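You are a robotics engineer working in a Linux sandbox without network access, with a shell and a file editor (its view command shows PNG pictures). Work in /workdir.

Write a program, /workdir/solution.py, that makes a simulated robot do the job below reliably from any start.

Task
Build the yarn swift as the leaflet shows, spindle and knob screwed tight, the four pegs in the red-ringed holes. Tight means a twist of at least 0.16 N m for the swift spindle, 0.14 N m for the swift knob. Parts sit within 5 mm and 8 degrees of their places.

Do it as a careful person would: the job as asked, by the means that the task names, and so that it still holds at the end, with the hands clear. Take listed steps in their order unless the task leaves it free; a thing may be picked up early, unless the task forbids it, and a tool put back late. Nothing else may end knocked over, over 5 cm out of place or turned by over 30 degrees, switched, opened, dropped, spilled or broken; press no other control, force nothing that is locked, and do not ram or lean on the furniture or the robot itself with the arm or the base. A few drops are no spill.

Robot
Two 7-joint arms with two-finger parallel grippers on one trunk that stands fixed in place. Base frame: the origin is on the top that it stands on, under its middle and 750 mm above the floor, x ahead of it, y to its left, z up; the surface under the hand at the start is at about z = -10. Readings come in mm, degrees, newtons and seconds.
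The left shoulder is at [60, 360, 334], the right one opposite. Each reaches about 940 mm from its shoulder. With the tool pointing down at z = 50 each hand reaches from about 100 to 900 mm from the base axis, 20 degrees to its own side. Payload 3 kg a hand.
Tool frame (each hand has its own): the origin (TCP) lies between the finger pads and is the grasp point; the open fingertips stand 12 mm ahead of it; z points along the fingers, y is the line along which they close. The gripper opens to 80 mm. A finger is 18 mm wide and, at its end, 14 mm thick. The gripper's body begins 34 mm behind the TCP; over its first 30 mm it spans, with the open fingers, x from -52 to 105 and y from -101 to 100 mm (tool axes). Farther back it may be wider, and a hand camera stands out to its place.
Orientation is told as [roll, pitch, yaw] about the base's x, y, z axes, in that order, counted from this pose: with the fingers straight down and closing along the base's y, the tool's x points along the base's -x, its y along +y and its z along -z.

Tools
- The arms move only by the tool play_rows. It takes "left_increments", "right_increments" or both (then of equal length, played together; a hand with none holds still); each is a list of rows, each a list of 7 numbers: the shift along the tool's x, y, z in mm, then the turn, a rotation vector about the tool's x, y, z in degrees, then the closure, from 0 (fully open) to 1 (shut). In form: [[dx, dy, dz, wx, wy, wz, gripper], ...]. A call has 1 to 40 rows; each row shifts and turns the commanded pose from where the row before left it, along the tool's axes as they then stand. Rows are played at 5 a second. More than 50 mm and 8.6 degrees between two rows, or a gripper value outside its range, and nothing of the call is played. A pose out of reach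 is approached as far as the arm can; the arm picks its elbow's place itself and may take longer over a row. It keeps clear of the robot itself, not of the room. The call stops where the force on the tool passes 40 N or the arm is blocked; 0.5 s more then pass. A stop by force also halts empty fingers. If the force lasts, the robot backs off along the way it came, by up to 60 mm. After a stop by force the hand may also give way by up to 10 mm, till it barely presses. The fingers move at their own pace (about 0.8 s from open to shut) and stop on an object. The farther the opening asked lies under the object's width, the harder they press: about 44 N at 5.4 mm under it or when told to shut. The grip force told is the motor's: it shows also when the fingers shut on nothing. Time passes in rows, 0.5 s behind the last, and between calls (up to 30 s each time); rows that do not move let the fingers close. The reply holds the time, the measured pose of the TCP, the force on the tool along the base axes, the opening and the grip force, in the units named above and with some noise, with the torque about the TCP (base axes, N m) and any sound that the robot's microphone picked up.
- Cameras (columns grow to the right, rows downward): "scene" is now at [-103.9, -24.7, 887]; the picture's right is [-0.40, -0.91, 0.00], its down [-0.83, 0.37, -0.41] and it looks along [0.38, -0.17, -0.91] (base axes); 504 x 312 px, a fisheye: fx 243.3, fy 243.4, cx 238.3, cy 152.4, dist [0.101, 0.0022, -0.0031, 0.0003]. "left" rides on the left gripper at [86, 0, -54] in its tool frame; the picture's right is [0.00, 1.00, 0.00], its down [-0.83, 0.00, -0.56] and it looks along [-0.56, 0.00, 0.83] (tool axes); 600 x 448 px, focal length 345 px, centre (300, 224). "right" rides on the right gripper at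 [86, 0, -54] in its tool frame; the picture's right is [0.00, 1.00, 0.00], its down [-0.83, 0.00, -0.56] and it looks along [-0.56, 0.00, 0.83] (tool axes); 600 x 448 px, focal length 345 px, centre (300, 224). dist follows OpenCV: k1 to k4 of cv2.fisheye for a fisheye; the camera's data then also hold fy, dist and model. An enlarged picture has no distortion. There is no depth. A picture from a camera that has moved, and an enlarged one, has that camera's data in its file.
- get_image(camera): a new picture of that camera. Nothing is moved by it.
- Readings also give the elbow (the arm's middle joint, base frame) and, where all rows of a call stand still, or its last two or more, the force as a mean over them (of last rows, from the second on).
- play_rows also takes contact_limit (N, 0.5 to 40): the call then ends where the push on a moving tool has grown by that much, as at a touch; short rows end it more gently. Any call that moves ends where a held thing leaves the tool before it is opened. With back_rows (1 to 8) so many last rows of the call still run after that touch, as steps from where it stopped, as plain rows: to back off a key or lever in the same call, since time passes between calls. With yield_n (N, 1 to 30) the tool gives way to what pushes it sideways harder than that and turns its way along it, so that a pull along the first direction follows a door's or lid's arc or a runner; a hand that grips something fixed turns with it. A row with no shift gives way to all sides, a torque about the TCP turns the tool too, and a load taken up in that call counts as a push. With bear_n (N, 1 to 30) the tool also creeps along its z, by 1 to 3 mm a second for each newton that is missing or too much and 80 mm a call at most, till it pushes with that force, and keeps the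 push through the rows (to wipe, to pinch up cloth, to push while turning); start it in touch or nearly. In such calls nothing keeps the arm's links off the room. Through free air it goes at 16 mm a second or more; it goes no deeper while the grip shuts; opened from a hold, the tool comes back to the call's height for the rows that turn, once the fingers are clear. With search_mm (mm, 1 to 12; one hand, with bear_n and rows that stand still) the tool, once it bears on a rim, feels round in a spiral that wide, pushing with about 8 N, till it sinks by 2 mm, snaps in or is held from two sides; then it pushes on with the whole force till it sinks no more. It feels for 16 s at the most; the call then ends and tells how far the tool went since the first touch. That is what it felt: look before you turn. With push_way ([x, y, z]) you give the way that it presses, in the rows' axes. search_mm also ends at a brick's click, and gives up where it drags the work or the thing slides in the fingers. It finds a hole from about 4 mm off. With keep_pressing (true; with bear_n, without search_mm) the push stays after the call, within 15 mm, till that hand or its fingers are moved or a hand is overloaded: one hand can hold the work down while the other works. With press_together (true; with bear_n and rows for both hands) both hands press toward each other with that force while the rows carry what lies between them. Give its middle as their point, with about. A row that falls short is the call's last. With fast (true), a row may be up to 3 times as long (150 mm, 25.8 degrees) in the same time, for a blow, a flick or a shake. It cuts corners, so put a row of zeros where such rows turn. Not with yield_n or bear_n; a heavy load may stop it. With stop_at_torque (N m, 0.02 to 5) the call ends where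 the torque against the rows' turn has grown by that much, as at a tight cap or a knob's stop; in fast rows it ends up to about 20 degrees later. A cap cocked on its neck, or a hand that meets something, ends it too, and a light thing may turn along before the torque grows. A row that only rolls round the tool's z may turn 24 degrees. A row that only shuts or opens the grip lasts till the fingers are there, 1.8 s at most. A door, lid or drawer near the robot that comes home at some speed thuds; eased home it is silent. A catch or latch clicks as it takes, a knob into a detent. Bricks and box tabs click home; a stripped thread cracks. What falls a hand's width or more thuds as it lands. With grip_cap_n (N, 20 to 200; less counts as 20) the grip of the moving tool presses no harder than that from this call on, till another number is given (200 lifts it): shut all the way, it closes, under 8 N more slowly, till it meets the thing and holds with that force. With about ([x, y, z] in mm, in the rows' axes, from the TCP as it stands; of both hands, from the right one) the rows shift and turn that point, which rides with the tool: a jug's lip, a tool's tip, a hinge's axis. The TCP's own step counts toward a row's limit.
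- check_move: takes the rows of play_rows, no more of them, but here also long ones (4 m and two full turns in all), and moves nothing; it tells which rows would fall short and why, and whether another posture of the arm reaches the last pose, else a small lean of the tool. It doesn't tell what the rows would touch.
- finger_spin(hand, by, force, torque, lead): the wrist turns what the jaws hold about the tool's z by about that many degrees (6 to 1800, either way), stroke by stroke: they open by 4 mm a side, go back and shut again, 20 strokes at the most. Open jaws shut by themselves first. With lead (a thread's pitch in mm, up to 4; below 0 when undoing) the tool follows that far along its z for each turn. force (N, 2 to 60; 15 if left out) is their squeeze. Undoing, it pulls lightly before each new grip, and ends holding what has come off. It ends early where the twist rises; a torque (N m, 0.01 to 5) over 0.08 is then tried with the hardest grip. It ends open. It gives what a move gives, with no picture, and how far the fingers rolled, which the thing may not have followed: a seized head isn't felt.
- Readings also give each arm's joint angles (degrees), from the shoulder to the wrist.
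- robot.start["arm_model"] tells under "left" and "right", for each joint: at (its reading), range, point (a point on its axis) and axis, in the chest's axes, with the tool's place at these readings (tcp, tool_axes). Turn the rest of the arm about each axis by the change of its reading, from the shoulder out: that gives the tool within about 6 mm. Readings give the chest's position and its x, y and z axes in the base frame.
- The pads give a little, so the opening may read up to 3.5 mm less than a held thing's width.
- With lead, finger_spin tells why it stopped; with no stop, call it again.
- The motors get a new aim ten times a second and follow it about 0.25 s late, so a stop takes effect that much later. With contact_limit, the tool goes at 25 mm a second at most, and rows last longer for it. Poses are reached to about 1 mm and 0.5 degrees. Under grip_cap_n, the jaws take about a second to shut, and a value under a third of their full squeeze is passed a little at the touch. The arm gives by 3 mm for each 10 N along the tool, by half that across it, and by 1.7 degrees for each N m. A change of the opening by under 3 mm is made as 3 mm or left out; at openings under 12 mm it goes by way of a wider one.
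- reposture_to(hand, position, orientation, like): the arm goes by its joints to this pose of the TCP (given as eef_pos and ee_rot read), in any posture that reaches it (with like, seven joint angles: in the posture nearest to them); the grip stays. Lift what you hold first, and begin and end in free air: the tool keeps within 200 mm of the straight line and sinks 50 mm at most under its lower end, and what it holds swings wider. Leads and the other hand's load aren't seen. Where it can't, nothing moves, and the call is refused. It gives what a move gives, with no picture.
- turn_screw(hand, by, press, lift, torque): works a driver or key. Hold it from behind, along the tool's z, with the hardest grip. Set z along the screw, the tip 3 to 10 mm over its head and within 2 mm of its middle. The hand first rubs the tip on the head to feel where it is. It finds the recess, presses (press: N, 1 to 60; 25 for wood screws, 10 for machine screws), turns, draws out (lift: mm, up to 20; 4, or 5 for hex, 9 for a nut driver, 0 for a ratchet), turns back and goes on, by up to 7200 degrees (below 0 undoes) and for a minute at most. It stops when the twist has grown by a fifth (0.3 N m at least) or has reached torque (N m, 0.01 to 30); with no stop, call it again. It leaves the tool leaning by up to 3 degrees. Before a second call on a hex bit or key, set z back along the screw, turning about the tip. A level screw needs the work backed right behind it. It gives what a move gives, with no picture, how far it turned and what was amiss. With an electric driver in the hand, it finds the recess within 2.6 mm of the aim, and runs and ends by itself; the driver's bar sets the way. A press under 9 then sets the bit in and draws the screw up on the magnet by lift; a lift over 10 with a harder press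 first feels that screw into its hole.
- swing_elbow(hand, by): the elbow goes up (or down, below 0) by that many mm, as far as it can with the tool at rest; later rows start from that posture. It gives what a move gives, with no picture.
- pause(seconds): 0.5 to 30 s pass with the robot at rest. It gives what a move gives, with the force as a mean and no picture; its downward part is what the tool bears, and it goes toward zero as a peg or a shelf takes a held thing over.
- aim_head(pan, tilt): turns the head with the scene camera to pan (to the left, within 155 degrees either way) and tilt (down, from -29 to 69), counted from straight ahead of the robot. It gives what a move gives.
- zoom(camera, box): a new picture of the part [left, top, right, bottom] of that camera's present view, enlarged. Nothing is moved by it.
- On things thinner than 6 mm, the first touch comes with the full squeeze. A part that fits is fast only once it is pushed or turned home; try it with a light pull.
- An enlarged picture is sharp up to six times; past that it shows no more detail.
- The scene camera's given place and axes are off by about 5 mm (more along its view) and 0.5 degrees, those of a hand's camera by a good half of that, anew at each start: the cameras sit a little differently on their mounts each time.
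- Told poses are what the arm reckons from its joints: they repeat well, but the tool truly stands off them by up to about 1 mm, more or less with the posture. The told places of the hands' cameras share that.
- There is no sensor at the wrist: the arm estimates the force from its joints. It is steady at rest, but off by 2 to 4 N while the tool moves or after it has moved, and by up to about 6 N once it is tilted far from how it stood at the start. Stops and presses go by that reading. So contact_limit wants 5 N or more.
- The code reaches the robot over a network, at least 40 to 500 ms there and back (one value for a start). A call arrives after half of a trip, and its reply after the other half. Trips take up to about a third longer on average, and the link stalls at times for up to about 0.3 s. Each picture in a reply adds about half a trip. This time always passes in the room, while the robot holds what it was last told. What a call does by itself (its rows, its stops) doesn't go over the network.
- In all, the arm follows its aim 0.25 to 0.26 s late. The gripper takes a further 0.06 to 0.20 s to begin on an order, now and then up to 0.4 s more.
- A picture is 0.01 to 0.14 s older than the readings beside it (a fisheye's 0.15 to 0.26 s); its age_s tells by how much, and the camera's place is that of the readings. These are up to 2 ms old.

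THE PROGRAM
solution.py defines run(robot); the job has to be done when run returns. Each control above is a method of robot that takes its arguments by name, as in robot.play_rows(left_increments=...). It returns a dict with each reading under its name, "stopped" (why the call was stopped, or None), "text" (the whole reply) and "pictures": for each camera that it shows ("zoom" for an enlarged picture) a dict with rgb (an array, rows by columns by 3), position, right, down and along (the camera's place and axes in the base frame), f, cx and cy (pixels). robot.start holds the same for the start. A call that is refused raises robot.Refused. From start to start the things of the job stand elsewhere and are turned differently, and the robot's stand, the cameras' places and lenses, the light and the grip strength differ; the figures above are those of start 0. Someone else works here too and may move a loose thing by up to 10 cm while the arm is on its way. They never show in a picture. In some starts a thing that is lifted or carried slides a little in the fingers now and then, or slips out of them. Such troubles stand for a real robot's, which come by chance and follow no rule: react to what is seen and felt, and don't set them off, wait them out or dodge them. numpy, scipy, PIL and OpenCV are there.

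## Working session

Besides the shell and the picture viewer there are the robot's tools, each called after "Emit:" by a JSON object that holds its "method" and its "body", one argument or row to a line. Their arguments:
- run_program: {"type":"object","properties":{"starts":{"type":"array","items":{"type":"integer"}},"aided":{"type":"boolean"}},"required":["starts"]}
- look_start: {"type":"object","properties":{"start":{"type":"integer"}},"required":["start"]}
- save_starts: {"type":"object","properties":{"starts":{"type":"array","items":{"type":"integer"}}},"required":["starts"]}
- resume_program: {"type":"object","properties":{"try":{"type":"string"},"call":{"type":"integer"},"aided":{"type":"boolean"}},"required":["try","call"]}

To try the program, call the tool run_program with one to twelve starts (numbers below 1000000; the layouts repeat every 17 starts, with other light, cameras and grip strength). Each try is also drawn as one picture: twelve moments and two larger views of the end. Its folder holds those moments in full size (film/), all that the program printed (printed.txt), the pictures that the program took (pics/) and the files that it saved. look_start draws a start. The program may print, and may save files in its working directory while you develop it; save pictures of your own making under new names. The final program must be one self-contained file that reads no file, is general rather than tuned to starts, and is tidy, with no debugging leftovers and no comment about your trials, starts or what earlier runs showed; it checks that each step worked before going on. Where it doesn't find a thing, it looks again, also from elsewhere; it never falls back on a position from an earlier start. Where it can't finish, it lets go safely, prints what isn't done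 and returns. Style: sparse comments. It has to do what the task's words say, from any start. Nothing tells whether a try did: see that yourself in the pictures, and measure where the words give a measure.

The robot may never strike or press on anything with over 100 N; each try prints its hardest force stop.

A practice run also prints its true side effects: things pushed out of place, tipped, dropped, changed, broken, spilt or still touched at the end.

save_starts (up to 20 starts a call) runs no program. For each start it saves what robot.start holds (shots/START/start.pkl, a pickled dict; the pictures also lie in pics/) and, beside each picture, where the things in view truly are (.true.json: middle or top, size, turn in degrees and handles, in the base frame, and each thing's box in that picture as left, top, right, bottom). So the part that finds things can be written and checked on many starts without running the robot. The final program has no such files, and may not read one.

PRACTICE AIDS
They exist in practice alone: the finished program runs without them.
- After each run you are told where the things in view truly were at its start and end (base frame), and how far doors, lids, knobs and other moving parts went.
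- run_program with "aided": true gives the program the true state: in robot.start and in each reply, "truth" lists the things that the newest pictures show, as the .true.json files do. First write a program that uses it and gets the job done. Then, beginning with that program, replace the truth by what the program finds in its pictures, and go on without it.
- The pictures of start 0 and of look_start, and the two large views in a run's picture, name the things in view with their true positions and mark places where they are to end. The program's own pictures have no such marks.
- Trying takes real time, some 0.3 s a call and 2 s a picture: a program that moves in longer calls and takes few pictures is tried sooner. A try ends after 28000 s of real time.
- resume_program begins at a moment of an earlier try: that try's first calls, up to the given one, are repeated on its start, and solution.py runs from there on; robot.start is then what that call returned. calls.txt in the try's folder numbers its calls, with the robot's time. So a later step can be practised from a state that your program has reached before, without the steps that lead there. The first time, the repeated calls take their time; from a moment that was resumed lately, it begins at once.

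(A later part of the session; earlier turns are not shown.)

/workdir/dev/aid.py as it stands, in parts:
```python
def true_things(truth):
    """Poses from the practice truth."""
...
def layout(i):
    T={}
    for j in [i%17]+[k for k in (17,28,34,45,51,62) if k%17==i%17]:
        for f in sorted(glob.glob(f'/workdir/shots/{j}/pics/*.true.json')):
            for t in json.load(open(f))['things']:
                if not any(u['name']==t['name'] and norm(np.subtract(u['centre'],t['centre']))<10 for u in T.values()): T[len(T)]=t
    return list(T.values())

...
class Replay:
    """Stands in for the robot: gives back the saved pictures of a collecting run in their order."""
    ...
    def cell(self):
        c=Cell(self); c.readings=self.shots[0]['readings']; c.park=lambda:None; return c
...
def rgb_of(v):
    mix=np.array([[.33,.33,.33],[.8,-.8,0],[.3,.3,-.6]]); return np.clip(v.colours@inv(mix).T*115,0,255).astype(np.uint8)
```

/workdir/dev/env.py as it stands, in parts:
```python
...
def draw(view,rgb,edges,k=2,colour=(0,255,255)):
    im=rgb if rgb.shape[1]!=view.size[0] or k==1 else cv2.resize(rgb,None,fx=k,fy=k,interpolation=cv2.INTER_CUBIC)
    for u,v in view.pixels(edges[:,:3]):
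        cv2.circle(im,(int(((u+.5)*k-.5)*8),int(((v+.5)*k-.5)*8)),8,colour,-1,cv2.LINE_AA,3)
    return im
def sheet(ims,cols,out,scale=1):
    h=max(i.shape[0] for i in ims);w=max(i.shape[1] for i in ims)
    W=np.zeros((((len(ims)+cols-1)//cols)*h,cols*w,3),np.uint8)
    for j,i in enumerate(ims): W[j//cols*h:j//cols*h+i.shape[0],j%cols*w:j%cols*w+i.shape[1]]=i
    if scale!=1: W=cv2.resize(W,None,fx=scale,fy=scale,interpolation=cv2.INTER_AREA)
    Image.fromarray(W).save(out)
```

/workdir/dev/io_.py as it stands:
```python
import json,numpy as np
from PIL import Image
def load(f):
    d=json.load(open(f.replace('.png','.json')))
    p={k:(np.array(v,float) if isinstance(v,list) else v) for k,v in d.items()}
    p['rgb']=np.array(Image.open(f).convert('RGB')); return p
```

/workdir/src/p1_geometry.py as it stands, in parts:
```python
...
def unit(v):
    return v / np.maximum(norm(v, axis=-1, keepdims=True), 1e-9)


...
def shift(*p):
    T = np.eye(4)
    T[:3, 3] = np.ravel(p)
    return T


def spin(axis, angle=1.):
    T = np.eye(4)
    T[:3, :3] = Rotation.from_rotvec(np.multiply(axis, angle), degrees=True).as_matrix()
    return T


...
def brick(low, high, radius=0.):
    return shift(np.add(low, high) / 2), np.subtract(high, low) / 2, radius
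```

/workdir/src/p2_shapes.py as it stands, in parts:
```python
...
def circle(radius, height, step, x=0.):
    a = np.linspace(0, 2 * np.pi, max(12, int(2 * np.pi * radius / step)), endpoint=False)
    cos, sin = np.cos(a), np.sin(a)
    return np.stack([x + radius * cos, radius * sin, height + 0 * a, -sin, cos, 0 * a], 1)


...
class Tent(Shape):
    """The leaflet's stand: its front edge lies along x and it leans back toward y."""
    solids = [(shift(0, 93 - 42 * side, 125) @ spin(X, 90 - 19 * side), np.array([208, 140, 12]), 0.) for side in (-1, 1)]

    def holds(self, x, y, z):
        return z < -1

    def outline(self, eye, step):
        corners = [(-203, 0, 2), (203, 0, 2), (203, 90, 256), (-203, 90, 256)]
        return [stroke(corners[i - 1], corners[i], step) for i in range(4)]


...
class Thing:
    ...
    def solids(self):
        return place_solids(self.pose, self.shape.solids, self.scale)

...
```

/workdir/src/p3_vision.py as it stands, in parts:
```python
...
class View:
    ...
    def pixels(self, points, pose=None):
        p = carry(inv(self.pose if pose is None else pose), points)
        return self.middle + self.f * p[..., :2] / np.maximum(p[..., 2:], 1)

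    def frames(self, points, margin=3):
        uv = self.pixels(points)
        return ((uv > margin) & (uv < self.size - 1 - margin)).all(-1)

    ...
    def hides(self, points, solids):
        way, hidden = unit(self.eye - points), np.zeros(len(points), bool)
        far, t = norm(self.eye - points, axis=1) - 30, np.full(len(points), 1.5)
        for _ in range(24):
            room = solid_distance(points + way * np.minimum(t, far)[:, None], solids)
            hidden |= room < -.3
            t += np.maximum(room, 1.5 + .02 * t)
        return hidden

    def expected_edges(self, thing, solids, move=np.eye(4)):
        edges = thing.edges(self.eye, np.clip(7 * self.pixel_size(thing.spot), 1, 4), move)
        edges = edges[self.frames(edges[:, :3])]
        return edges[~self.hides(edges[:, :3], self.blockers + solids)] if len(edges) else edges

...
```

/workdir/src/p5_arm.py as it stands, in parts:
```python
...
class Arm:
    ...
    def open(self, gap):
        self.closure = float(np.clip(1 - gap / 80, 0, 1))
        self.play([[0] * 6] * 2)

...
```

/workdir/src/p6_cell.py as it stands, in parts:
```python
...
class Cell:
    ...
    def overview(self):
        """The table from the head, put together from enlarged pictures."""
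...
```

```bash
cd /workdir && cat dev/env.py dev/aid.py dev/findtest.py solution.py
```

```text
import glob,sys,json,time,pickle
sys.path.insert(0,'/workdir/dev')
exec(''.join(open(f).read() for f in sorted(glob.glob('/workdir/src/p*.py'))))
from io_ import load
from PIL import Image
def draw(view,rgb,edges,k=2,colour=(0,255,255)):
    im=rgb if rgb.shape[1]!=view.size[0] or k==1 else cv2.resize(rgb,None,fx=k,fy=k,interpolation=cv2.INTER_CUBIC)
    for u,v in view.pixels(edges[:,:3]):
        cv2.circle(im,(int(((u+.5)*k-.5)*8),int(((v+.5)*k-.5)*8)),8,colour,-1,cv2.LINE_AA,3)
    return im
def sheet(ims,cols,out,scale=1):
    h=max(i.shape[0] for i in ims);w=max(i.shape[1] for i in ims)
    W=np.zeros((((len(ims)+cols-1)//cols)*h,cols*w,3),np.uint8)
    for j,i in enumerate(ims): W[j//cols*h:j//cols*h+i.shape[0],j%cols*w:j%cols*w+i.shape[1]]=i
    if scale!=1: W=cv2.resize(W,None,fx=scale,fy=scale,interpolation=cv2.INTER_AREA)
    Image.fromarray(W).save(out)
def true_things(truth):
    """Poses from the practice truth."""
    out=[]; s=None
    for t in truth:
        if 'arm' in t['name'] and t['tilt']<3: s=t['size'][0]/380
    if s is None:
        s=[t['size'][0]/170 for t in truth if 'foot' in t['name']][0]
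    for t in truth:
        n=t['name']; c=np.array(t['centre'],float)
        kind={'limestone swift foot':'foot','brass washer':'washer','dark swift arm':'dark arm','pale swift arm':'pale arm','skein peg':'peg','swift spindle':'spindle','swift knob':'knob','leaflet':'leaflet'}.get(n)
        if kind is None: continue
        sh=SHAPES[kind]
        if kind=='leaflet':
            k=t['size'][0]/406
            out.append(Thing(kind,kind,shift(c[0],c[1],t['foot_top_z'][0])@spin(Z,t['yaw'])@shift(0,-t['size'][1]/2,0),k)); continue
        L=22 if 'arm' in kind else sh.h[-1]
        if t['tilt']>60 and 'arm' not in kind: T=shift(c)@spin(Z,t['yaw']+180)@spin(Y,90)@shift(0,0,-L*s/2)
        else: T=shift(c)@spin(Z,t['yaw'])@shift(0,0,-L*s/2)
        out.append(Thing(kind,{'washer':'washer on block','peg':'peg in block'}.get(kind,kind) if t['tilt']<20 and c[2]<100 else kind,T,s))
    return out,s
def layout(i):
    T={}
    for j in [i%17]+[k for k in (17,28,34,45,51,62) if k%17==i%17]:
        for f in sorted(glob.glob(f'/workdir/shots/{j}/pics/*.true.json')):
            for t in json.load(open(f))['things']:
                if not any(u['name']==t['name'] and norm(np.subtract(u['centre'],t['centre']))<10 for u in T.values()): T[len(T)]=t
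    return list(T.values())

def spy_on(c):
    """Saves every enlarged picture with the readings beside it."""
    import os; os.makedirs('d',exist_ok=True)
    call=c.call
    def spy(name,**k):
        r=call(name,**k); spy.calls+=1
        if 'truth' in r: spy.truth=r['truth']
        if name in('zoom','get_image'):
            p=dict(r['pictures']['zoom' if name=='zoom' else k['camera']]); p['rgb']=cv2.imencode('.png',p['rgb'])[1]
            pickle.dump(dict(pic=p,name=name,args=k,tag=spy.tag,readings={a:b for a,b in c.readings.items() if a not in('pictures','truth')},truth=r.get('truth')),open(f'd/{spy.calls:04d}.pkl','wb'))
        return r
    spy.calls=0; spy.tag=''; c.call=spy
    return spy
def shot(f):
    e=pickle.load(open(f,'rb')); e['pic']['rgb']=cv2.imdecode(e['pic']['rgb'],1); return e
class Replay:
    """Stands in for the robot: gives back the saved pictures of a collecting run in their order."""
    class Refused(Exception): pass
    def __init__(self,run):
        self.shots=[shot(f) for f in sorted(glob.glob(f'/workdir/runs/{run}/d/*.pkl'))]; self.i=0
        self.start=dict(pickle.load(open('/workdir/shots/0/start.pkl','rb')))
        self.truth=[e['truth'] for e in self.shots if e['name']=='get_image'][0]
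    def cell(self):
        c=Cell(self); c.readings=self.shots[0]['readings']; c.park=lambda:None; return c
    def aim_head(self,**k): return {}
    def next(self,key):
        self.i+=1; return {'pictures':{key:self.shots[self.i-1]['pic']}}
    def get_image(self,camera): return self.next(camera)
    def zoom(self,**k): return self.next('zoom')
def rgb_of(v):
    mix=np.array([[.33,.33,.33],[.8,-.8,0],[.3,.3,-.6]]); return np.clip(v.colours@inv(mix).T*115,0,255).astype(np.uint8)
exec(open('/workdir/dev/env.py').read()); exec(open('/workdir/dev/aid.py').read())
for run in sys.argv[1:]:
    r=Replay(run); c=r.cell(); v=c.overview(); n=int(run.split('start')[1]); true,s=true_things(layout(n)); c.scale=s
    c.table=[t for t in true if t.kind=='foot'][0].spot[2]; print(run,round(s,3))
    for kind,k in (('leaflet',1),('foot',1),('pale arm',1),('dark arm',1),('washer',1),('spindle',1),('peg',4),('knob',1)):
        t=time.time(); F=c.candidates(v,kind,RESTS[kind][0],c.solids(),scale=1. if kind in('leaflet','foot') else None,count=12 if k>1 else 8); t=time.time()-t
        err=lambda f:min([norm((f.middle-u.middle)[:2]) for u in true if u.kind[-3:]==kind[-3:]]+[999])
        print('  ',kind,'%.1fs'%t,' '.join('%.2f(%.0f)'%(f.score,err(f)) for f in F[:k+3]))
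        c.things+=F[:k]
exec(open('/workdir/dev/env.py').read()); exec(open('/workdir/dev/aid.py').read())
def run(robot):
    c=Cell(robot); L,R=c.arms; spy=spy_on(c); spy.tag='scene'
    pickle.dump({a.name:a.mount for a in c.arms},open('mount.pkl','wb'))
    for a in c.arms:
        if a.tool[2,3]<340: a.rise(340-a.tool[2,3])
    v=c.overview(); truth=c.call('get_image',camera='scene')['truth']
    c.things,s=true_things(truth); c.scale=s; c.table=[t['foot_top_z'][0] for t in truth if 'foot' in t['name']][0]; c.floor=c.table+140
    foot=[t for t in c.things if t.kind=='foot'][0]
    for a in (R,L):
        a.open(24)
        for k,(yaw,d) in enumerate(((0,260),(120,340),(240,280))):
            cost,q=c.viewpoint(a,foot.at(0,0,45),d,[yaw+e for e in(0,-25,25)])
            if not np.isfinite(cost): print(a.name,yaw,'none'); continue
            a.travel(q); spy.tag='foot'; a.look(foot.at(0,0,35),105)
        spy.tag='pads'; a.look(carry(a.tool,pad_edges(a.gap)[:,:3]),9)
        a.open(80)
        cost,q=c.viewpoint(a,(300,400*a.side,0),480,range(0,360,30),(15,25,34)); a.travel(q); spy.tag='wide'; a.look()
        a.park()
```

```bash
cd /workdir && python3 dev/findtest.py 019_start100 019_start101; cat > /tmp/t1.py <<'E'
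exec(open('/workdir/dev/env.py').read()); exec(open('/workdir/dev/aid.py').read())
r=Replay('019_start100'); c=r.cell(); v=c.overview(); true,s=true_things(layout(100))
im=rgb_of(v).copy()
for t in true:
    im=draw(v,im,v.expected_edges(t,[]),1)
Image.fromarray(im).save('/tmp/o.png')
E
python3 /tmp/t1.py
```

```text
019_start100 1.032
   leaflet 1.5s 0.29(567) 0.26(889) 0.22(643) 0.19(666)
   foot 1.0s 0.35(512) 0.27(493) 0.24(490) 0.21(366)
   pale arm 1.5s 0.77(2) 0.24(477) 0.14(999) 0.13(650)
   dark arm 1.3s 0.83(2) 0.20(643) 0.11(650) 0.11(587)
   washer 0.6s 0.24(661) 0.20(336) 0.18(424) 0.17(394)
   spindle 1.6s 0.44(482) 0.39(473) 0.28(400) 0.27(447)
   peg 0.7s 0.61(319) 0.49(228) 0.46(234) 0.41(455) 0.41(356) 0.41(350) 0.37(452)
   knob 0.3s 0.35(308) 0.31(137) 0.19(328) 0.06(612)
019_start101 0.992
   leaflet 1.2s 0.66(631) 0.37(881) 0.35(519) 0.19(977)
   foot 0.9s 0.42(603) 0.27(418) 0.25(433) 0.23(760)
   pale arm 1.5s 0.78(14) 0.22(601) 0.18(452) 0.18(563)
   dark arm 1.2s 0.62(14) 0.24(561) 0.20(452) 0.12(999)
   washer 0.5s 0.19(346) 0.19(435) 0.17(285) 0.17(340)
   spindle 1.5s 0.41(829) 0.39(784) 0.39(859) 0.39(878)
   peg 0.6s 0.58(829) 0.42(821) 0.39(849) 0.29(858) 0.21(846) 0.17(814) 0.08(423)
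   knob 0.4s 0.37(771) 0.36(771) 0.32(545) 0.25(565)
```

View /tmp/o.png

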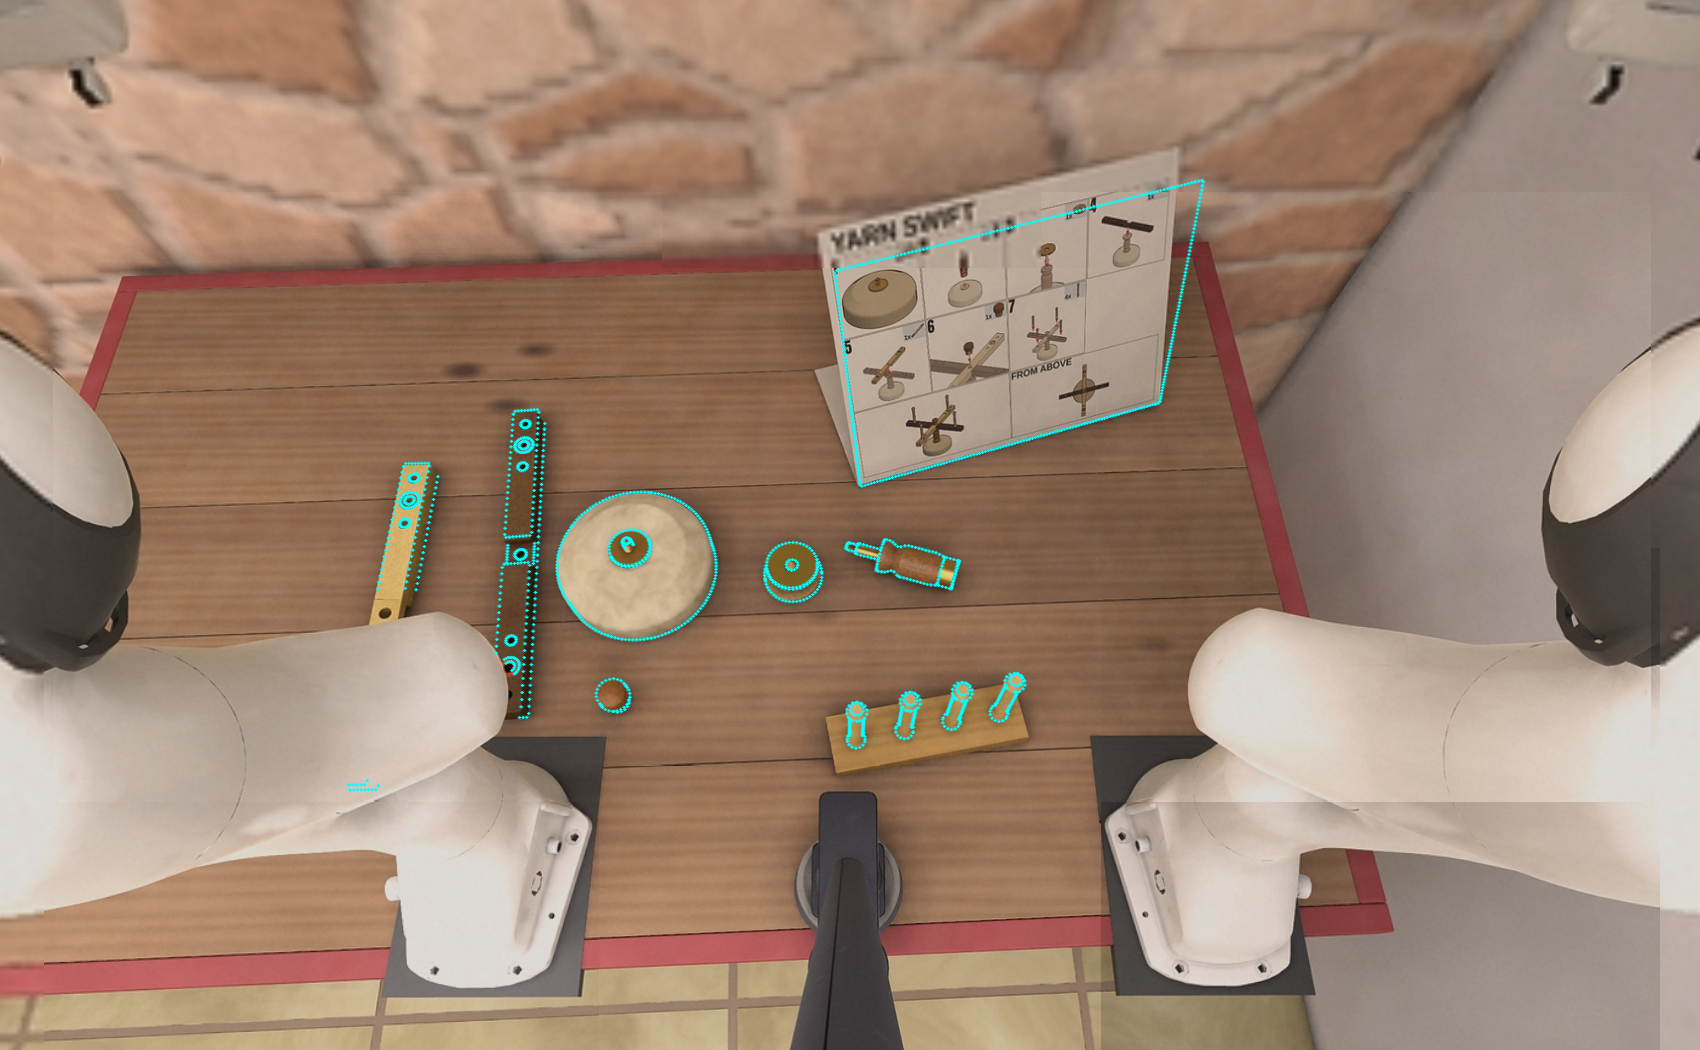

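```bash
cd /workdir && cat > /tmp/t2.py <<'E'
exec(open('/workdir/dev/env.py').read()); exec(open('/workdir/dev/aid.py').read())
r=Replay('019_start100'); c=r.cell(); v=c.overview(); true,s=true_things(layout(100))
print([ (t['size'],t['yaw'],t['centre']) for t in layout(100) if t['name']=='leaflet'])
for i in range(17):
    print(i,[ (t['size'],t['yaw'],t['centre']) for t in layout(i) if t['name']=='leaflet'])
coarse=np.mgrid[-100:720:20,-740:740:20,:1].reshape(3,-1).T+c.table*Z
seen=coarse+12*Z
f=v.frames(seen,-20); h=v.hides(seen+unit(v.eye-seen)*15,v.blockers+c.solids())
print(f.mean(),h.mean(), v.eye)
im=rgb_of(v).copy()
for (u,w),ok in zip(v.pixels(seen),f&~h):
    cv2.circle(im,(int(u),int(w)),3,(0,255,0) if ok else (255,0,0),-1)
Image.fromarray(im).resize((850,525)).save('/tmp/o.png')
E
python3 /tmp/t2.py
```

```text
[([401.0, 184.0, 253.0], -72.0, [621.0, -176.0, 126.0])]
0 [([433.0, 199.0, 274.0], -100.0, [663.0, -336.0, 127.0])]
1 [([399.0, 183.0, 252.0], -82.0, [658.0, 146.0, 119.0])]
2 [([445.0, 204.0, 281.0], -124.0, [289.0, -413.0, 136.0])]
3 [([400.0, 183.0, 253.0], -104.0, [671.0, -177.0, 122.0])]
4 [([417.0, 191.0, 263.0], -78.0, [688.0, -143.0, 126.0])]
5 [([405.0, 186.0, 256.0], -79.0, [664.0, 66.0, 122.0])]
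6 [([440.0, 202.0, 278.0], -81.0, [721.0, -360.0, 133.0])]
7 [([401.0, 184.0, 253.0], -81.0, [626.0, -53.0, 120.0])]
8 [([434.0, 199.0, 274.0], -90.0, [624.0, -361.0, 136.0])]
9 [([448.0, 205.0, 283.0], -87.0, [629.0, -290.0, 132.0])]
10 []
11 [([454.0, 208.0, 287.0], -91.0, [655.0, -86.0, 141.0])]
12 [([400.0, 183.0, 253.0], -91.0, [740.0, -190.0, 118.0])]
13 [([453.0, 208.0, 286.0], -90.0, [571.0, -220.0, 136.0])]
14 [([451.0, 207.0, 285.0], -89.0, [668.0, -418.0, 141.0])]
15 [([401.0, 184.0, 253.0], -72.0, [621.0, -176.0, 126.0])]
16 [([430.0, 197.0, 271.0], -102.0, [705.0, -119.0, 134.0])]
1.0 0.968358602504944 [-1.017e+02 -1.000e-01  8.847e+02]
```

View /tmp/o.png

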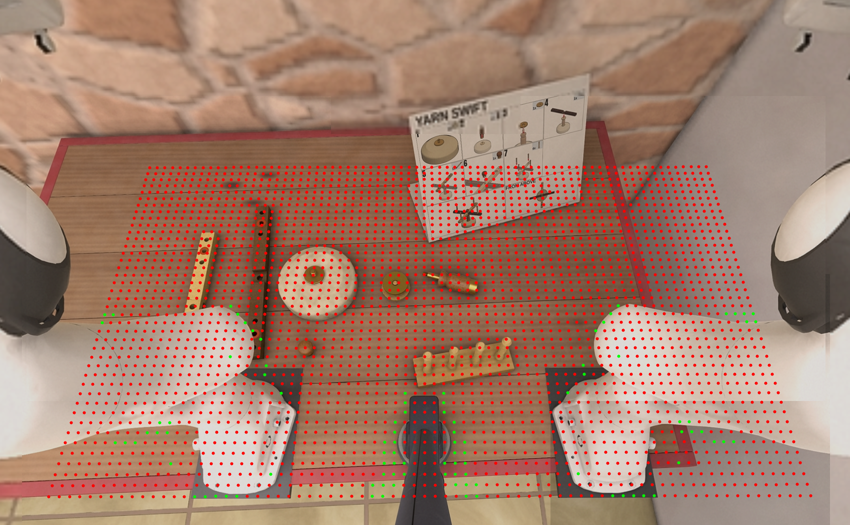

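```bash
cd /workdir && python3 - <<'E'
import re
p='src/p3_vision.py'; s=open(p).read()
s=s.replace("far, t = norm(self.eye - points, axis=1) - 30, np.full(len(points), 1.5)","far, t = .8 * norm(self.eye - points, axis=1), np.full(len(points), 1.5)")
open(p,'w').write(s)
E
cat > /tmp/t2.py <<'E'
exec(open('/workdir/dev/env.py').read()); exec(open('/workdir/dev/aid.py').read())
r=Replay('019_start100'); c=r.cell(); v=c.overview(); true,s=true_things(layout(100))
L=[t for t in true if t.kind=='leaflet'][0]
from scipy.optimize import least_squares
f=lambda p:(v.pixels(np.array([L.at(-203,p[0],p[1]),L.at(203,p[0],p[1]),L.at(-203,p[2],0)]))-[[818,233],[1180,148],[814,370]]).ravel()
o=least_squares(f,[90,256,186]); print(o.x,o.fun)
E
python3 /tmp/t2.py
```

```text
[143.67027221 254.02965729 189.36363962] [ 0.48570261  1.05391311 -0.36212326 -1.15702971  0.6883658  -0.26667533]
```

```bash
cd /workdir && python3 - <<'E'
p='src/p2_shapes.py'; s=open(p).read()
s=s.replace("    solids = [(shift(0, 93 - 42 * side, 125) @ spin(X, 90 - 19 * side), np.array([208, 140, 12]), 0.) for side in (-1, 1)]",
"    solids = [(shift(0, 75, 125) @ spin(X, 60), np.array([208, 152, 12]), 0.), brick((-208, 135, 0), (208, 190, 250))]")
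s=s.replace("(203, 90, 256), (-203, 90, 256)","(203, 144, 255), (-203, 144, 255)")
open(p,'w').write(s)
E
python3 dev/findtest.py 019_start100 019_start101
```

```text
019_start100 1.032
   leaflet 1.9s 0.56(0) 0.39(575) 0.37(637) 0.35(384)
   foot 1.2s 0.36(4) 0.22(12) 0.18(13) 0.18(12)
   pale arm 1.5s 0.84(3) 0.77(2) 0.47(1) 0.29(513)
   dark arm 1.4s 0.85(2) 0.85(2) 0.82(3) 0.27(513)
   washer 0.7s 0.55(2) 0.33(464) 0.30(377) 0.30(15)
   spindle 3.6s 0.53(2) 0.38(351) 0.30(833) 0.25(759)
   peg 0.9s 0.72(1) 0.69(2) 0.67(2) 0.65(1) 0.48(315) 0.48(314) 0.45(351)
   knob 0.5s 0.68(2) 0.46(548) 0.43(144) 0.27(339)
019_start101 0.992
   leaflet 1.5s 0.52(17) 0.48(530) 0.46(561) 0.32(462)
   foot 1.1s 0.49(15) 0.32(9) 0.19(183) 0.17(15)
   pale arm 1.5s 0.60(15) 0.59(16) 0.59(13) 0.57(17)
   dark arm 1.4s 0.63(13) 0.62(16) 0.56(17) 0.55(14)
   washer 0.7s 0.62(14) 0.39(389) 0.30(347) 0.28(24)
   spindle 3.6s 0.51(17) 0.31(463) 0.25(874) 0.24(983)
   peg 0.9s 0.63(16) 0.57(14) 0.46(15) 0.43(425) 0.38(396) 0.35(399) 0.25(814)
   knob 0.5s 0.69(17) 0.46(495) 0.31(571) 0.29(389)
```

```bash
cd /workdir && cat > /tmp/t2.py <<'E'
exec(open('/workdir/dev/env.py').read()); exec(open('/workdir/dev/aid.py').read())
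r=Replay('019_start100')
for t in r.truth[:4]: print(t)
print([(e['tag'],e['args'].get('camera')) for e in r.shots])
ims=[e['pic']['rgb'] for e in r.shots if e['tag'] in('foot','pads','wide')]
sheet(ims,5,'/tmp/o.png',.55)
E
python3 /tmp/t2.py; cat runs/019_start100/printed.txt; ls runs/019_start100
```

```text
{'name': 'limestone swift foot', 'centre': [357.0, 243.0, 35.0], 'size': [175.0, 175.0, 72.0], 'yaw': 98.0, 'tilt': 0, 'foot_top_z': [-1.0, 71.0]}
{'name': 'brass washer', 'centre': [350.0, 65.0, 26.0], 'size': [58.0, 58.0, 4.0], 'yaw': -93.0, 'tilt': 0, 'foot_top_z': [24.0, 28.0]}
{'name': 'dark swift arm', 'centre': [373.0, 382.0, 11.0], 'size': [392.0, 31.0, 23.0], 'yaw': 5.0, 'tilt': 0, 'foot_top_z': [-1.0, 22.0]}
{'name': 'pale swift arm', 'centre': [295.0, 516.0, 11.0], 'size': [392.0, 31.0, 23.0], 'yaw': -179.0, 'tilt': 0, 'foot_top_z': [-1.0, 22.0]}
[('scene', 'scene'), ('scene', 'scene'), ('scene', 'scene'), ('scene', 'scene'), ('scene', 'scene'), ('scene', 'scene'), ('scene', 'scene'), ('scene', 'scene'), ('scene', 'scene'), ('foot', 'right'), ('foot', 'right'), ('foot', 'right'), ('pads', 'right'), ('wide', 'right'), ('foot', 'left'), ('foot', 'left'), ('foot', 'left'), ('pads', 'left'), ('wide', 'left')]
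calls.txt
d
film
film.png
mount.pkl
pics
printed.txt
solution.py
```

View /tmp/o.png

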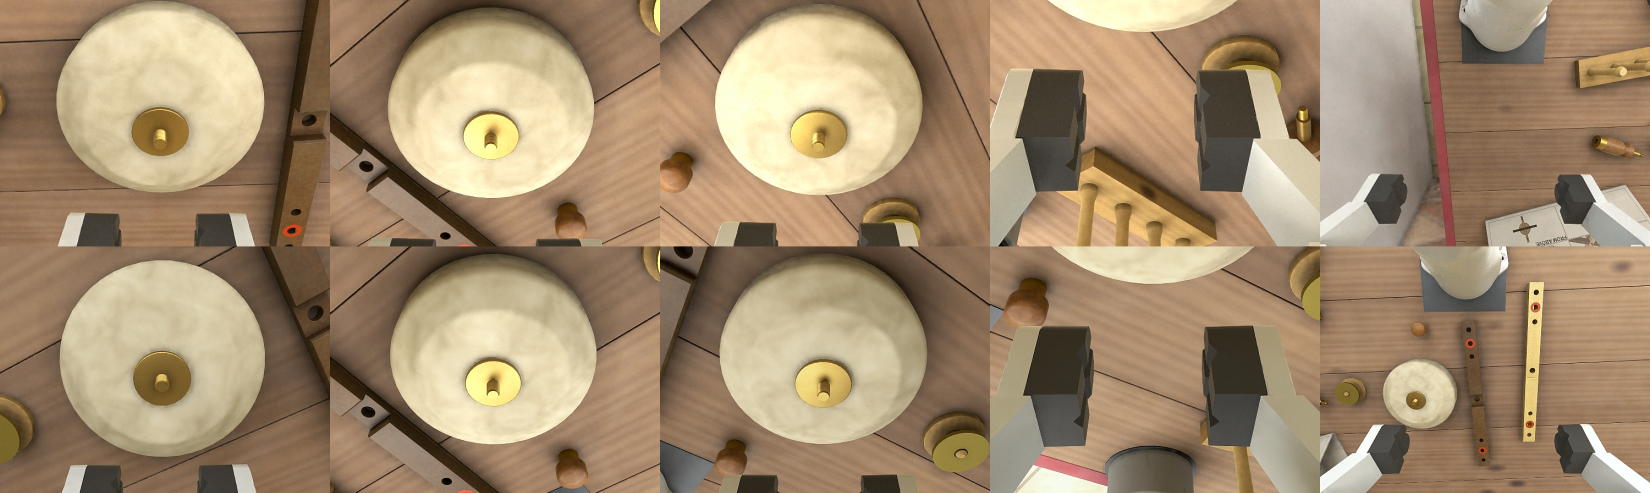

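Emit:
{"method": "run_program", "body": {
  "starts": [102,103,104,106,107,108,110,112,113,116],
  "aided": true
}}

```text
start 102: the program ran to its end; ended at 86 s after 57 calls; force stops 0; side effects: none; picture: runs/020_start102/film.png
truly, at the start (base frame, mm): limestone swift foot middle [281.0, -1.0, 27.0], turned 4.0 degrees; brass washer middle [466.0, -21.0, 18.0], turned -75.0 degrees; dark swift arm middle [333.0, 203.0, 2.0], turned 3.0 degrees; pale swift arm middle [382.0, 384.0, 2.0], turned 4.0 degrees; skein peg middle [278.0, -253.0, 57.0], turned -102.0 degrees; skein peg middle [267.0, -305.0, 57.0], turned -102.0 degrees; skein peg middle [255.0, -356.0, 57.0], turned -102.0 degrees; swift spindle middle [38.0, -211.0, 9.0], turned 63.0 degrees; swift knob middle [448.0, -295.0, 9.0], turned 8.0 degrees; peg block middle [261.0, -331.0, 1.0], turned -102.0 degrees; leaflet middle [663.0, -336.0, 127.0], turned -100.0 degrees; washer block middle [466.0, -21.0, 7.0], turned -75.0 degrees
truly, at the end (base frame, mm): limestone swift foot middle [281.0, -1.0, 27.0], turned 4.0 degrees; brass washer middle [466.0, -21.0, 18.0], turned -75.0 degrees; dark swift arm middle [333.0, 203.0, 2.0], turned 3.0 degrees; pale swift arm middle [382.0, 384.0, 2.0], turned 4.0 degrees; skein peg middle [278.0, -253.0, 57.0], turned -102.0 degrees; skein peg middle [267.0, -305.0, 57.0], turned -102.0 degrees; skein peg middle [255.0, -356.0, 57.0], turned -102.0 degrees; swift spindle middle [38.0, -211.0, 9.0], turned 63.0 degrees; swift knob middle [448.0, -295.0, 9.0], turned 8.0 degrees

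start 103: the program ran to its end; ended at 63 s after 56 calls; force stops 0; side effects: none; picture: runs/020_start103/film.png
truly, at the start (base frame, mm): limestone swift foot middle [408.0, 264.0, 25.0], turned 91.0 degrees; brass washer middle [413.0, 108.0, 17.0], turned -70.0 degrees; dark swift arm middle [335.0, 427.0, 3.0], turned 13.0 degrees; pale swift arm middle [185.0, 520.0, 3.0], turned 0.0 degrees; skein peg middle [141.0, -7.0, 51.0], turned -86.0 degrees; skein peg middle [145.0, -53.0, 51.0], turned -86.0 degrees; skein peg middle [148.0, -100.0, 51.0], turned -86.0 degrees; skein peg middle [152.0, -146.0, 51.0], turned -86.0 degrees; swift spindle middle [387.0, -139.0, 10.0], turned 60.0 degrees; swift knob middle [234.0, 188.0, 10.0], turned 67.0 degrees; leaflet middle [658.0, 146.0, 119.0], turned -82.0 degrees; washer block middle [413.0, 108.0, 8.0], turned -70.0 degrees
truly, at the end (base frame, mm): limestone swift foot middle [408.0, 264.0, 25.0], turned 91.0 degrees; brass washer middle [413.0, 108.0, 17.0], turned -70.0 degrees; dark swift arm middle [335.0, 427.0, 3.0], turned 13.0 degrees; pale swift arm middle [185.0, 520.0, 3.0], turned 0.0 degrees; skein peg middle [141.0, -7.0, 51.0], turned -86.0 degrees; skein peg middle [145.0, -53.0, 51.0], turned -86.0 degrees; skein peg middle [148.0, -100.0, 51.0], turned -86.0 degrees; skein peg middle [152.0, -146.0, 51.0], turned -86.0 degrees; swift spindle middle [387.0, -139.0, 10.0], turned 60.0 degrees; swift knob middle [234.0, 188.0, 10.0], turned 67.0 degrees

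start 104: the simulator could not run this start; take another

start 106: the program crashed; ended at 19 s after 25 calls; force stops 0; side effects: none; picture: runs/020_start106/film.png
truly, at the start (base frame, mm): limestone swift foot middle [198.0, 162.0, 32.0], turned 159.0 degrees; brass washer middle [432.0, 9.0, 23.0], turned -58.0 degrees; dark swift arm middle [354.0, 406.0, 7.0], turned 173.0 degrees; pale swift arm middle [479.0, 548.0, 7.0], turned -177.0 degrees; skein peg middle [264.0, -20.0, 63.0], turned -85.0 degrees; skein peg middle [268.0, -74.0, 63.0], turned -85.0 degrees; skein peg middle [273.0, -128.0, 63.0], turned -85.0 degrees; skein peg middle [278.0, -182.0, 63.0], turned -85.0 degrees; swift spindle middle [405.0, -155.0, 14.0], turned -107.0 degrees; swift knob middle [188.0, -2.0, 14.0], turned -47.0 degrees; leaflet middle [688.0, -143.0, 126.0], turned -78.0 degrees; washer block middle [432.0, 9.0, 12.0], turned -58.0 degrees; peg block middle [271.0, -101.0, 6.0], turned -85.0 degrees
truly, at the end (base frame, mm): limestone swift foot middle [198.0, 162.0, 32.0], turned 159.0 degrees; brass washer middle [432.0, 9.0, 23.0], turned -58.0 degrees; dark swift arm middle [354.0, 406.0, 7.0], turned 173.0 degrees; pale swift arm middle [479.0, 548.0, 7.0], turned -177.0 degrees; skein peg middle [264.0, -20.0, 63.0], turned -85.0 degrees; skein peg middle [268.0, -74.0, 63.0], turned -85.0 degrees; skein peg middle [273.0, -128.0, 63.0], turned -85.0 degrees; skein peg middle [278.0, -182.0, 63.0], turned -85.0 degrees; swift spindle middle [405.0, -155.0, 14.0], turned -107.0 degrees; swift knob middle [188.0, -2.0, 14.0], turned -47.0 degrees
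Traceback (most recent call last):
  File "solution.py", line 15, in run
    a.travel(q); spy.tag='foot'; a.look(foot.at(0,0,35),105)
    ~~~~~~~~^^^
  File "<string>", line 723, in travel
<run_path>.Setback: the right arm found no way

start 107: the program ran to its end; ended at 72 s after 56 calls; force stops 0; side effects: none; picture: runs/020_start107/film.png
truly, at the start (base frame, mm): limestone swift foot middle [386.0, 263.0, 30.0], turned -108.0 degrees; brass washer middle [450.0, 87.0, 21.0], turned -113.0 degrees; dark swift arm middle [333.0, 411.0, 5.0], turned 5.0 degrees; pale swift arm middle [383.0, 562.0, 5.0], turned 20.0 degrees; skein peg middle [160.0, 39.0, 59.0], turned -104.0 degrees; skein peg middle [147.0, -11.0, 59.0], turned -104.0 degrees; skein peg middle [135.0, -61.0, 59.0], turned -104.0 degrees; skein peg middle [122.0, -111.0, 59.0], turned -104.0 degrees; swift spindle middle [438.0, -66.0, 13.0], turned 91.0 degrees; swift knob middle [241.0, 193.0, 13.0], turned -5.0 degrees; leaflet middle [664.0, 66.0, 122.0], turned -79.0 degrees; washer block middle [450.0, 87.0, 11.0], turned -113.0 degrees
truly, at the end (base frame, mm): limestone swift foot middle [386.0, 263.0, 30.0], turned -108.0 degrees; brass washer middle [450.0, 87.0, 21.0], turned -113.0 degrees; dark swift arm middle [333.0, 411.0, 5.0], turned 5.0 degrees; pale swift arm middle [383.0, 562.0, 5.0], turned 20.0 degrees; skein peg middle [160.0, 39.0, 59.0], turned -104.0 degrees; skein peg middle [147.0, -11.0, 59.0], turned -104.0 degrees; skein peg middle [135.0, -61.0, 59.0], turned -104.0 degrees; skein peg middle [122.0, -111.0, 59.0], turned -104.0 degrees; swift spindle middle [438.0, -66.0, 13.0], turned 91.0 degrees; swift knob middle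 [241.0, 193.0, 13.0], turned -5.0 degrees

start 108: the program ran to its end; ended at 64 s after 56 calls; force stops 0; side effects: none; picture: runs/020_start108/film.png
truly, at the start (base frame, mm): limestone swift foot middle [259.0, -221.0, 28.0], turned 83.0 degrees; brass washer middle [385.0, -436.0, 20.0], turned -90.0 degrees; dark swift arm middle [359.0, -64.0, 5.0], turned 8.0 degrees; pale swift arm middle [251.0, 56.0, 5.0], turned -167.0 degrees; skein peg middle [277.0, -528.0, 56.0], turned -119.0 degrees; skein peg middle [253.0, -572.0, 56.0], turned -119.0 degrees; swift spindle middle [453.0, -250.0, 12.0], turned 175.0 degrees; swift knob middle [448.0, -554.0, 12.0], turned -109.0 degrees; washer block middle [385.0, -436.0, 10.0], turned -90.0 degrees; peg block middle [241.0, -593.0, 4.0], turned -119.0 degrees; leaflet middle [721.0, -360.0, 133.0], turned -81.0 degrees
truly, at the end (base frame, mm): limestone swift foot middle [259.0, -221.0, 28.0], turned 83.0 degrees; brass washer middle [385.0, -436.0, 20.0], turned -90.0 degrees; dark swift arm middle [359.0, -64.0, 5.0], turned 8.0 degrees; pale swift arm middle [251.0, 56.0, 5.0], turned -167.0 degrees; skein peg middle [277.0, -528.0, 56.0], turned -119.0 degrees; skein peg middle [253.0, -572.0, 56.0], turned -119.0 degrees; swift spindle middle [453.0, -250.0, 12.0], turned 175.0 degrees; swift knob middle [448.0, -554.0, 12.0], turned -109.0 degrees

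start 110: the program ran to its end; ended at 72 s after 55 calls; force stops 0; side effects: none; picture: runs/020_start110/film.png
truly, at the start (base frame, mm): limestone swift foot middle [325.0, 18.0, 35.0], turned -12.0 degrees; brass washer middle [365.0, -145.0, 26.0], turned -87.0 degrees; dark swift arm middle [374.0, 189.0, 10.0], turned -7.0 degrees; pale swift arm middle [494.0, 312.0, 10.0], turned 10.0 degrees; skein peg middle [267.0, -263.0, 63.0], turned -101.0 degrees; skein peg middle [257.0, -313.0, 63.0], turned -101.0 degrees; skein peg middle [248.0, -363.0, 63.0], turned -101.0 degrees; skein peg middle [238.0, -413.0, 63.0], turned -101.0 degrees; swift spindle middle [424.0, -255.0, 18.0], turned -167.0 degrees; swift knob middle [86.0, -188.0, 18.0], turned 7.0 degrees; leaflet middle [624.0, -361.0, 136.0], turned -90.0 degrees; peg block middle [253.0, -338.0, 10.0], turned -101.0 degrees; washer block middle [365.0, -145.0, 16.0], turned -87.0 degrees
truly, at the end (base frame, mm): limestone swift foot middle [325.0, 18.0, 35.0], turned -12.0 degrees; brass washer middle [365.0, -145.0, 26.0], turned -87.0 degrees; dark swift arm middle [374.0, 189.0, 10.0], turned -7.0 degrees; pale swift arm middle [494.0, 312.0, 10.0], turned 10.0 degrees; skein peg middle [267.0, -263.0, 63.0], turned -101.0 degrees; skein peg middle [257.0, -313.0, 63.0], turned -101.0 degrees; skein peg middle [248.0, -363.0, 63.0], turned -101.0 degrees; swift spindle middle [424.0, -255.0, 18.0], turned -167.0 degrees; swift knob middle [86.0, -188.0, 18.0], turned 7.0 degrees

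start 112: the program ran to its end; ended at 90 s after 57 calls; force stops 0; side effects: none; picture: runs/020_start112/film.png
truly, at the start (base frame, mm): limestone swift foot middle [225.0, 212.0, 27.0], turned -93.0 degrees; brass washer middle [485.0, -2.0, 18.0], turned -95.0 degrees; dark swift arm middle [416.0, 453.0, 3.0], turned -8.0 degrees; pale swift arm middle [446.0, 313.0, 3.0], turned -6.0 degrees; skein peg middle [169.0, -24.0, 55.0], turned -95.0 degrees; skein peg middle [165.0, -74.0, 55.0], turned -95.0 degrees; skein peg middle [161.0, -125.0, 55.0], turned -95.0 degrees; skein peg middle [156.0, -175.0, 55.0], turned -95.0 degrees; swift spindle middle [441.0, 158.0, 10.0], turned 68.0 degrees; swift knob middle [337.0, -8.0, 10.0], turned -145.0 degrees; washer block middle [485.0, -2.0, 8.0], turned -95.0 degrees; leaflet middle [635.0, -274.0, 116.0], turned -108.0 degrees; peg block middle [163.0, -99.0, 2.0], turned -95.0 degrees
truly, at the end (base frame, mm): limestone swift foot middle [225.0, 212.0, 27.0], turned -93.0 degrees; brass washer middle [485.0, -2.0, 18.0], turned -95.0 degrees; dark swift arm middle [416.0, 453.0, 3.0], turned -8.0 degrees; pale swift arm middle [446.0, 313.0, 3.0], turned -6.0 degrees; skein peg middle [169.0, -24.0, 55.0], turned -95.0 degrees; skein peg middle [165.0, -74.0, 55.0], turned -95.0 degrees; skein peg middle [161.0, -125.0, 55.0], turned -95.0 degrees; skein peg middle [156.0, -175.0, 55.0], turned -95.0 degrees; swift spindle middle [441.0, 158.0, 10.0], turned 68.0 degrees; swift knob middle [337.0, -8.0, 10.0], turned -145.0 degrees

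start 113: the program crashed; ended at 35 s after 32 calls; force stops 0; side effects: none; picture: runs/020_start113/film.png
truly, at the start (base frame, mm): limestone swift foot middle [168.0, 168.0, 33.0], turned 80.0 degrees; brass washer middle [340.0, 24.0, 24.0], turned -97.0 degrees; dark swift arm middle [334.0, 345.0, 9.0], turned 0.0 degrees; pale swift arm middle [320.0, 482.0, 9.0], turned 177.0 degrees; skein peg middle [203.0, 0.0, 61.0], turned -84.0 degrees; skein peg middle [208.0, -50.0, 61.0], turned -84.0 degrees; skein peg middle [213.0, -100.0, 61.0], turned -84.0 degrees; skein peg middle [218.0, -151.0, 61.0], turned -84.0 degrees; swift spindle middle [427.0, 103.0, 16.0], turned -100.0 degrees; swift knob middle [108.0, -147.0, 16.0], turned -131.0 degrees; leaflet middle [655.0, -86.0, 141.0], turned -91.0 degrees; washer block middle [340.0, 24.0, 14.0], turned -97.0 degrees; peg block middle [211.0, -75.0, 8.0], turned -84.0 degrees
truly, at the end (base frame, mm): limestone swift foot middle [168.0, 168.0, 33.0], turned 80.0 degrees; brass washer middle [340.0, 24.0, 24.0], turned -97.0 degrees; dark swift arm middle [334.0, 345.0, 9.0], turned 0.0 degrees; pale swift arm middle [320.0, 482.0, 9.0], turned 177.0 degrees; skein peg middle [203.0, 0.0, 61.0], turned -84.0 degrees; skein peg middle [208.0, -50.0, 61.0], turned -84.0 degrees; skein peg middle [213.0, -100.0, 61.0], turned -84.0 degrees; skein peg middle [218.0, -151.0, 61.0], turned -84.0 degrees; swift spindle middle [427.0, 103.0, 16.0], turned -100.0 degrees; swift knob middle [108.0, -147.0, 16.0], turned -131.0 degrees; washer block middle [340.0, 24.0, 14.0], turned -97.0 degrees; peg block middle [211.0, -75.0, 8.0], turned -84.0 degrees
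Traceback (most recent call last):
  File "solution.py", line 15, in run
    a.travel(q); spy.tag='foot'; a.look(foot.at(0,0,35),105)
    ~~~~~~~~^^^
  File "<string>", line 723, in travel
<run_path>.Setback: the right arm found no way

start 116: the program ran to its end; ended at 68 s after 55 calls; force stops 0; side effects: none; picture: runs/020_start116/film.png
truly, at the start (base frame, mm): limestone swift foot middle [408.0, -63.0, 34.0], turned -21.0 degrees; brass washer middle [364.0, -263.0, 25.0], turned -89.0 degrees; dark swift arm middle [358.0, 92.0, 10.0], turned 4.0 degrees; pale swift arm middle [194.0, 163.0, 10.0], turned 179.0 degrees; skein peg middle [205.0, -288.0, 63.0], turned -68.0 degrees; skein peg middle [224.0, -336.0, 63.0], turned -68.0 degrees; skein peg middle [243.0, -383.0, 63.0], turned -68.0 degrees; skein peg middle [262.0, -430.0, 63.0], turned -68.0 degrees; swift spindle middle [470.0, -256.0, 17.0], turned -135.0 degrees; swift knob middle [122.0, -64.0, 17.0], turned -157.0 degrees; leaflet middle [668.0, -418.0, 141.0], turned -89.0 degrees; washer block middle [364.0, -263.0, 15.0], turned -89.0 degrees; peg block middle [233.0, -359.0, 9.0], turned -68.0 degrees
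truly, at the end (base frame, mm): limestone swift foot middle [408.0, -63.0, 34.0], turned -21.0 degrees; brass washer middle [364.0, -263.0, 25.0], turned -89.0 degrees; dark swift arm middle [358.0, 92.0, 10.0], turned 4.0 degrees; pale swift arm middle [194.0, 163.0, 10.0], turned 179.0 degrees; skein peg middle [205.0, -288.0, 63.0], turned -68.0 degrees; skein peg middle [224.0, -336.0, 63.0], turned -68.0 degrees; swift spindle middle [470.0, -256.0, 17.0], turned -135.0 degrees; swift knob middle [122.0, -64.0, 17.0], turned -157.0 degrees
```

```bash
cd /workdir && tail -6 runs/020_start106/calls.txt | cut -c1-420; tail -5 runs/020_start113/calls.txt | cut -c1-420
```

```text
17 10.6 s get_image
18 12.4 s play_rows
19 14.4 s reposture_to
20 16.4 s reposture_to
21 17.5 s reposture_to
22 18.6 s reposture_to
25 29.3 s reposture_to
26 30.1 s play_rows
27 30.3 s zoom
28 31.9 s reposture_to
29 34.4 s reposture_to
```

```bash
cd /workdir && (python3 dev/findtest.py 020_start102 020_start103 020_start106 020_start107 020_start108 > /tmp/a.txt & python3 dev/findtest.py 020_start110 020_start112 020_start113 020_start116 > /tmp/b.txt; wait); cat /tmp/a.txt /tmp/b.txt | grep -v 'arm' | sed -E 's/ [0-9.]+s / /' | cut -c1-90
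cat > /tmp/t1.py <<'E'
exec(open('/workdir/dev/env.py').read()); exec(open('/workdir/dev/aid.py').read())
ims=[]
for n in (102,103,106,107,108,110,112,113,116):
    r=Replay(f'020_start{n}'); c=r.cell(); v=c.overview(); ims.append(rgb_of(v)[100:1000,150:1550])
sheet(ims,3,'/tmp/o.png',.45)
E
python3 /tmp/t1.py
```

```text
020_start102 1.061
   leaflet 0.48(19) 0.41(714) 0.41(425) 0.35(702)
   foot 0.37(4) 0.22(19) 0.18(276) 0.18(17)
   washer 0.51(11) 0.42(14) 0.39(521) 0.37(502)
   spindle 0.53(6) 0.40(536) 0.35(428) 0.28(452)
   peg 0.78(8) 0.69(9) 0.67(9) 0.42(22) 0.40(345) 0.40(15) 0.38(16)
   knob 0.64(12) 0.45(396) 0.44(696) 0.37(498)
020_start103 0.929
   leaflet 0.55(12) 0.42(877) 0.30(564) 0.28(662)
   foot 0.27(10) 0.20(170) 0.17(25) 0.15(27)
   washer 0.59(8) 0.45(542) 0.38(399) 0.29(198)
   spindle 0.34(567) 0.29(764) 0.27(793) 0.27(523)
   peg 0.75(7) 0.73(6) 0.73(7) 0.69(6) 0.44(439) 0.44(432) 0.41(341)
   knob 0.67(7) 0.46(741) 0.45(505) 0.40(194)
020_start106 1.084
   leaflet 0.74(740) 0.54(703) 0.47(339) 0.43(18)
   foot 0.30(10) 0.24(11) 0.22(516) 0.20(24)
   washer 0.52(17) 0.30(479) 0.27(29) 0.25(32)
   spindle 0.44(13) 0.38(699) 0.37(706) 0.36(165)
   peg 0.60(12) 0.59(11) 0.57(11) 0.55(11) 0.46(396) 0.45(399) 0.45(404)
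   knob 0.62(11) 0.59(314) 0.52(309) 0.34(153)
020_start107 1.026
   leaflet 0.49(7) 0.39(608) 0.35(527) 0.35(473)
   foot 0.66(6) 0.23(15) 0.19(233) 0.16(52)
   washer 0.54(4) 0.32(547) 0.32(442) 0.26(8)
   spindle 0.43(3) 0.35(641) 0.34(611) 0.33(661)
   peg 0.70(4) 0.68(5) 0.68(5) 0.68(4) 0.54(410) 0.53(422) 0.49(346)
   knob 0.67(5) 0.46(197) 0.38(505) 0.26(247)
020_start108 0.992
   leaflet 0.46(469) 0.34(408) 0.31(319) 0.21(999)
   foot 0.63(8) 0.29(17) 0.17(796) 0.17(22)
   washer 0.57(10) 0.54(363) 0.33(792) 0.28(9)
   spindle 0.67(9) 0.33(656) 0.32(340) 0.31(338)
   peg 0.47(982) 0.42(931) 0.41(964) 0.40(957) 0.40(950) 0.40(456) 0.20(238)
   knob 0.75(12) 0.48(634) 0.42(666) 0.38(324)
020_start110 1.013
   leaflet 0.36(247) 0.33(223) 0.29(350) 0.29(237)
   foot 0.19(381) 0.19(438) 0.18(334) 0.17(615)
   washer 0.33(537) 0.29(357) 0.28(342) 0.27(213)
   spindle 0.32(545) 0.28(589) 0.26(553) 0.25(583)
   peg 0.73(5) 0.63(5) 0.61(6) 0.44(449) 0.43(8) 0.33(442) 0.30(457)
   knob 0.61(471) 0.58(6) 0.41(91) 0.38(520)
020_start112 1.013
   leaflet 0.67(999) 0.58(999) 0.57(999) 0.41(999)
   foot 0.43(6) 0.24(654) 0.23(736) 0.21(168)
   washer 0.59(8) 0.45(528) 0.39(7) 0.35(523)
   spindle 0.55(5) 0.33(914) 0.32(477) 0.30(685)
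   peg 0.61(11) 0.59(10) 0.57(10) 0.44(340) 0.42(327) 0.38(438) 0.38(627)
   knob 0.62(8) 0.53(399) 0.44(399) 0.37(156)
020_start113 1.008
   leaflet 0.43(555) 0.43(640) 0.43(436) 0.41(549)
   foot 0.70(9) 0.20(218) 0.18(23) 0.18(553)
   washer 0.55(10) 0.31(384) 0.29(10) 0.27(367)
   spindle 0.53(10) 0.47(654) 0.28(794) 0.28(768)
   peg 0.66(7) 0.65(8) 0.64(8) 0.64(7) 0.32(724) 0.29(679) 0.29(688)
   knob 0.65(8) 0.48(145) 0.38(419) 0.33(495)
020_start116 1.018
   leaflet 0.32(354) 0.30(999) 0.27(254) 0.24(425)
   foot 0.59(440) 0.54(4) 0.26(18) 0.25(7)
   washer 0.58(7) 0.34(311) 0.29(12) 0.24(9)
   spindle 0.31(579) 0.28(601) 0.28(999) 0.27(580)
   peg 0.71(5) 0.62(6) 0.53(310) 0.41(7) 0.38(997) 0.34(999) 0.32(336)
   knob 0.48(5) 0.40(311) 0.39(309) 0.34(337)
```

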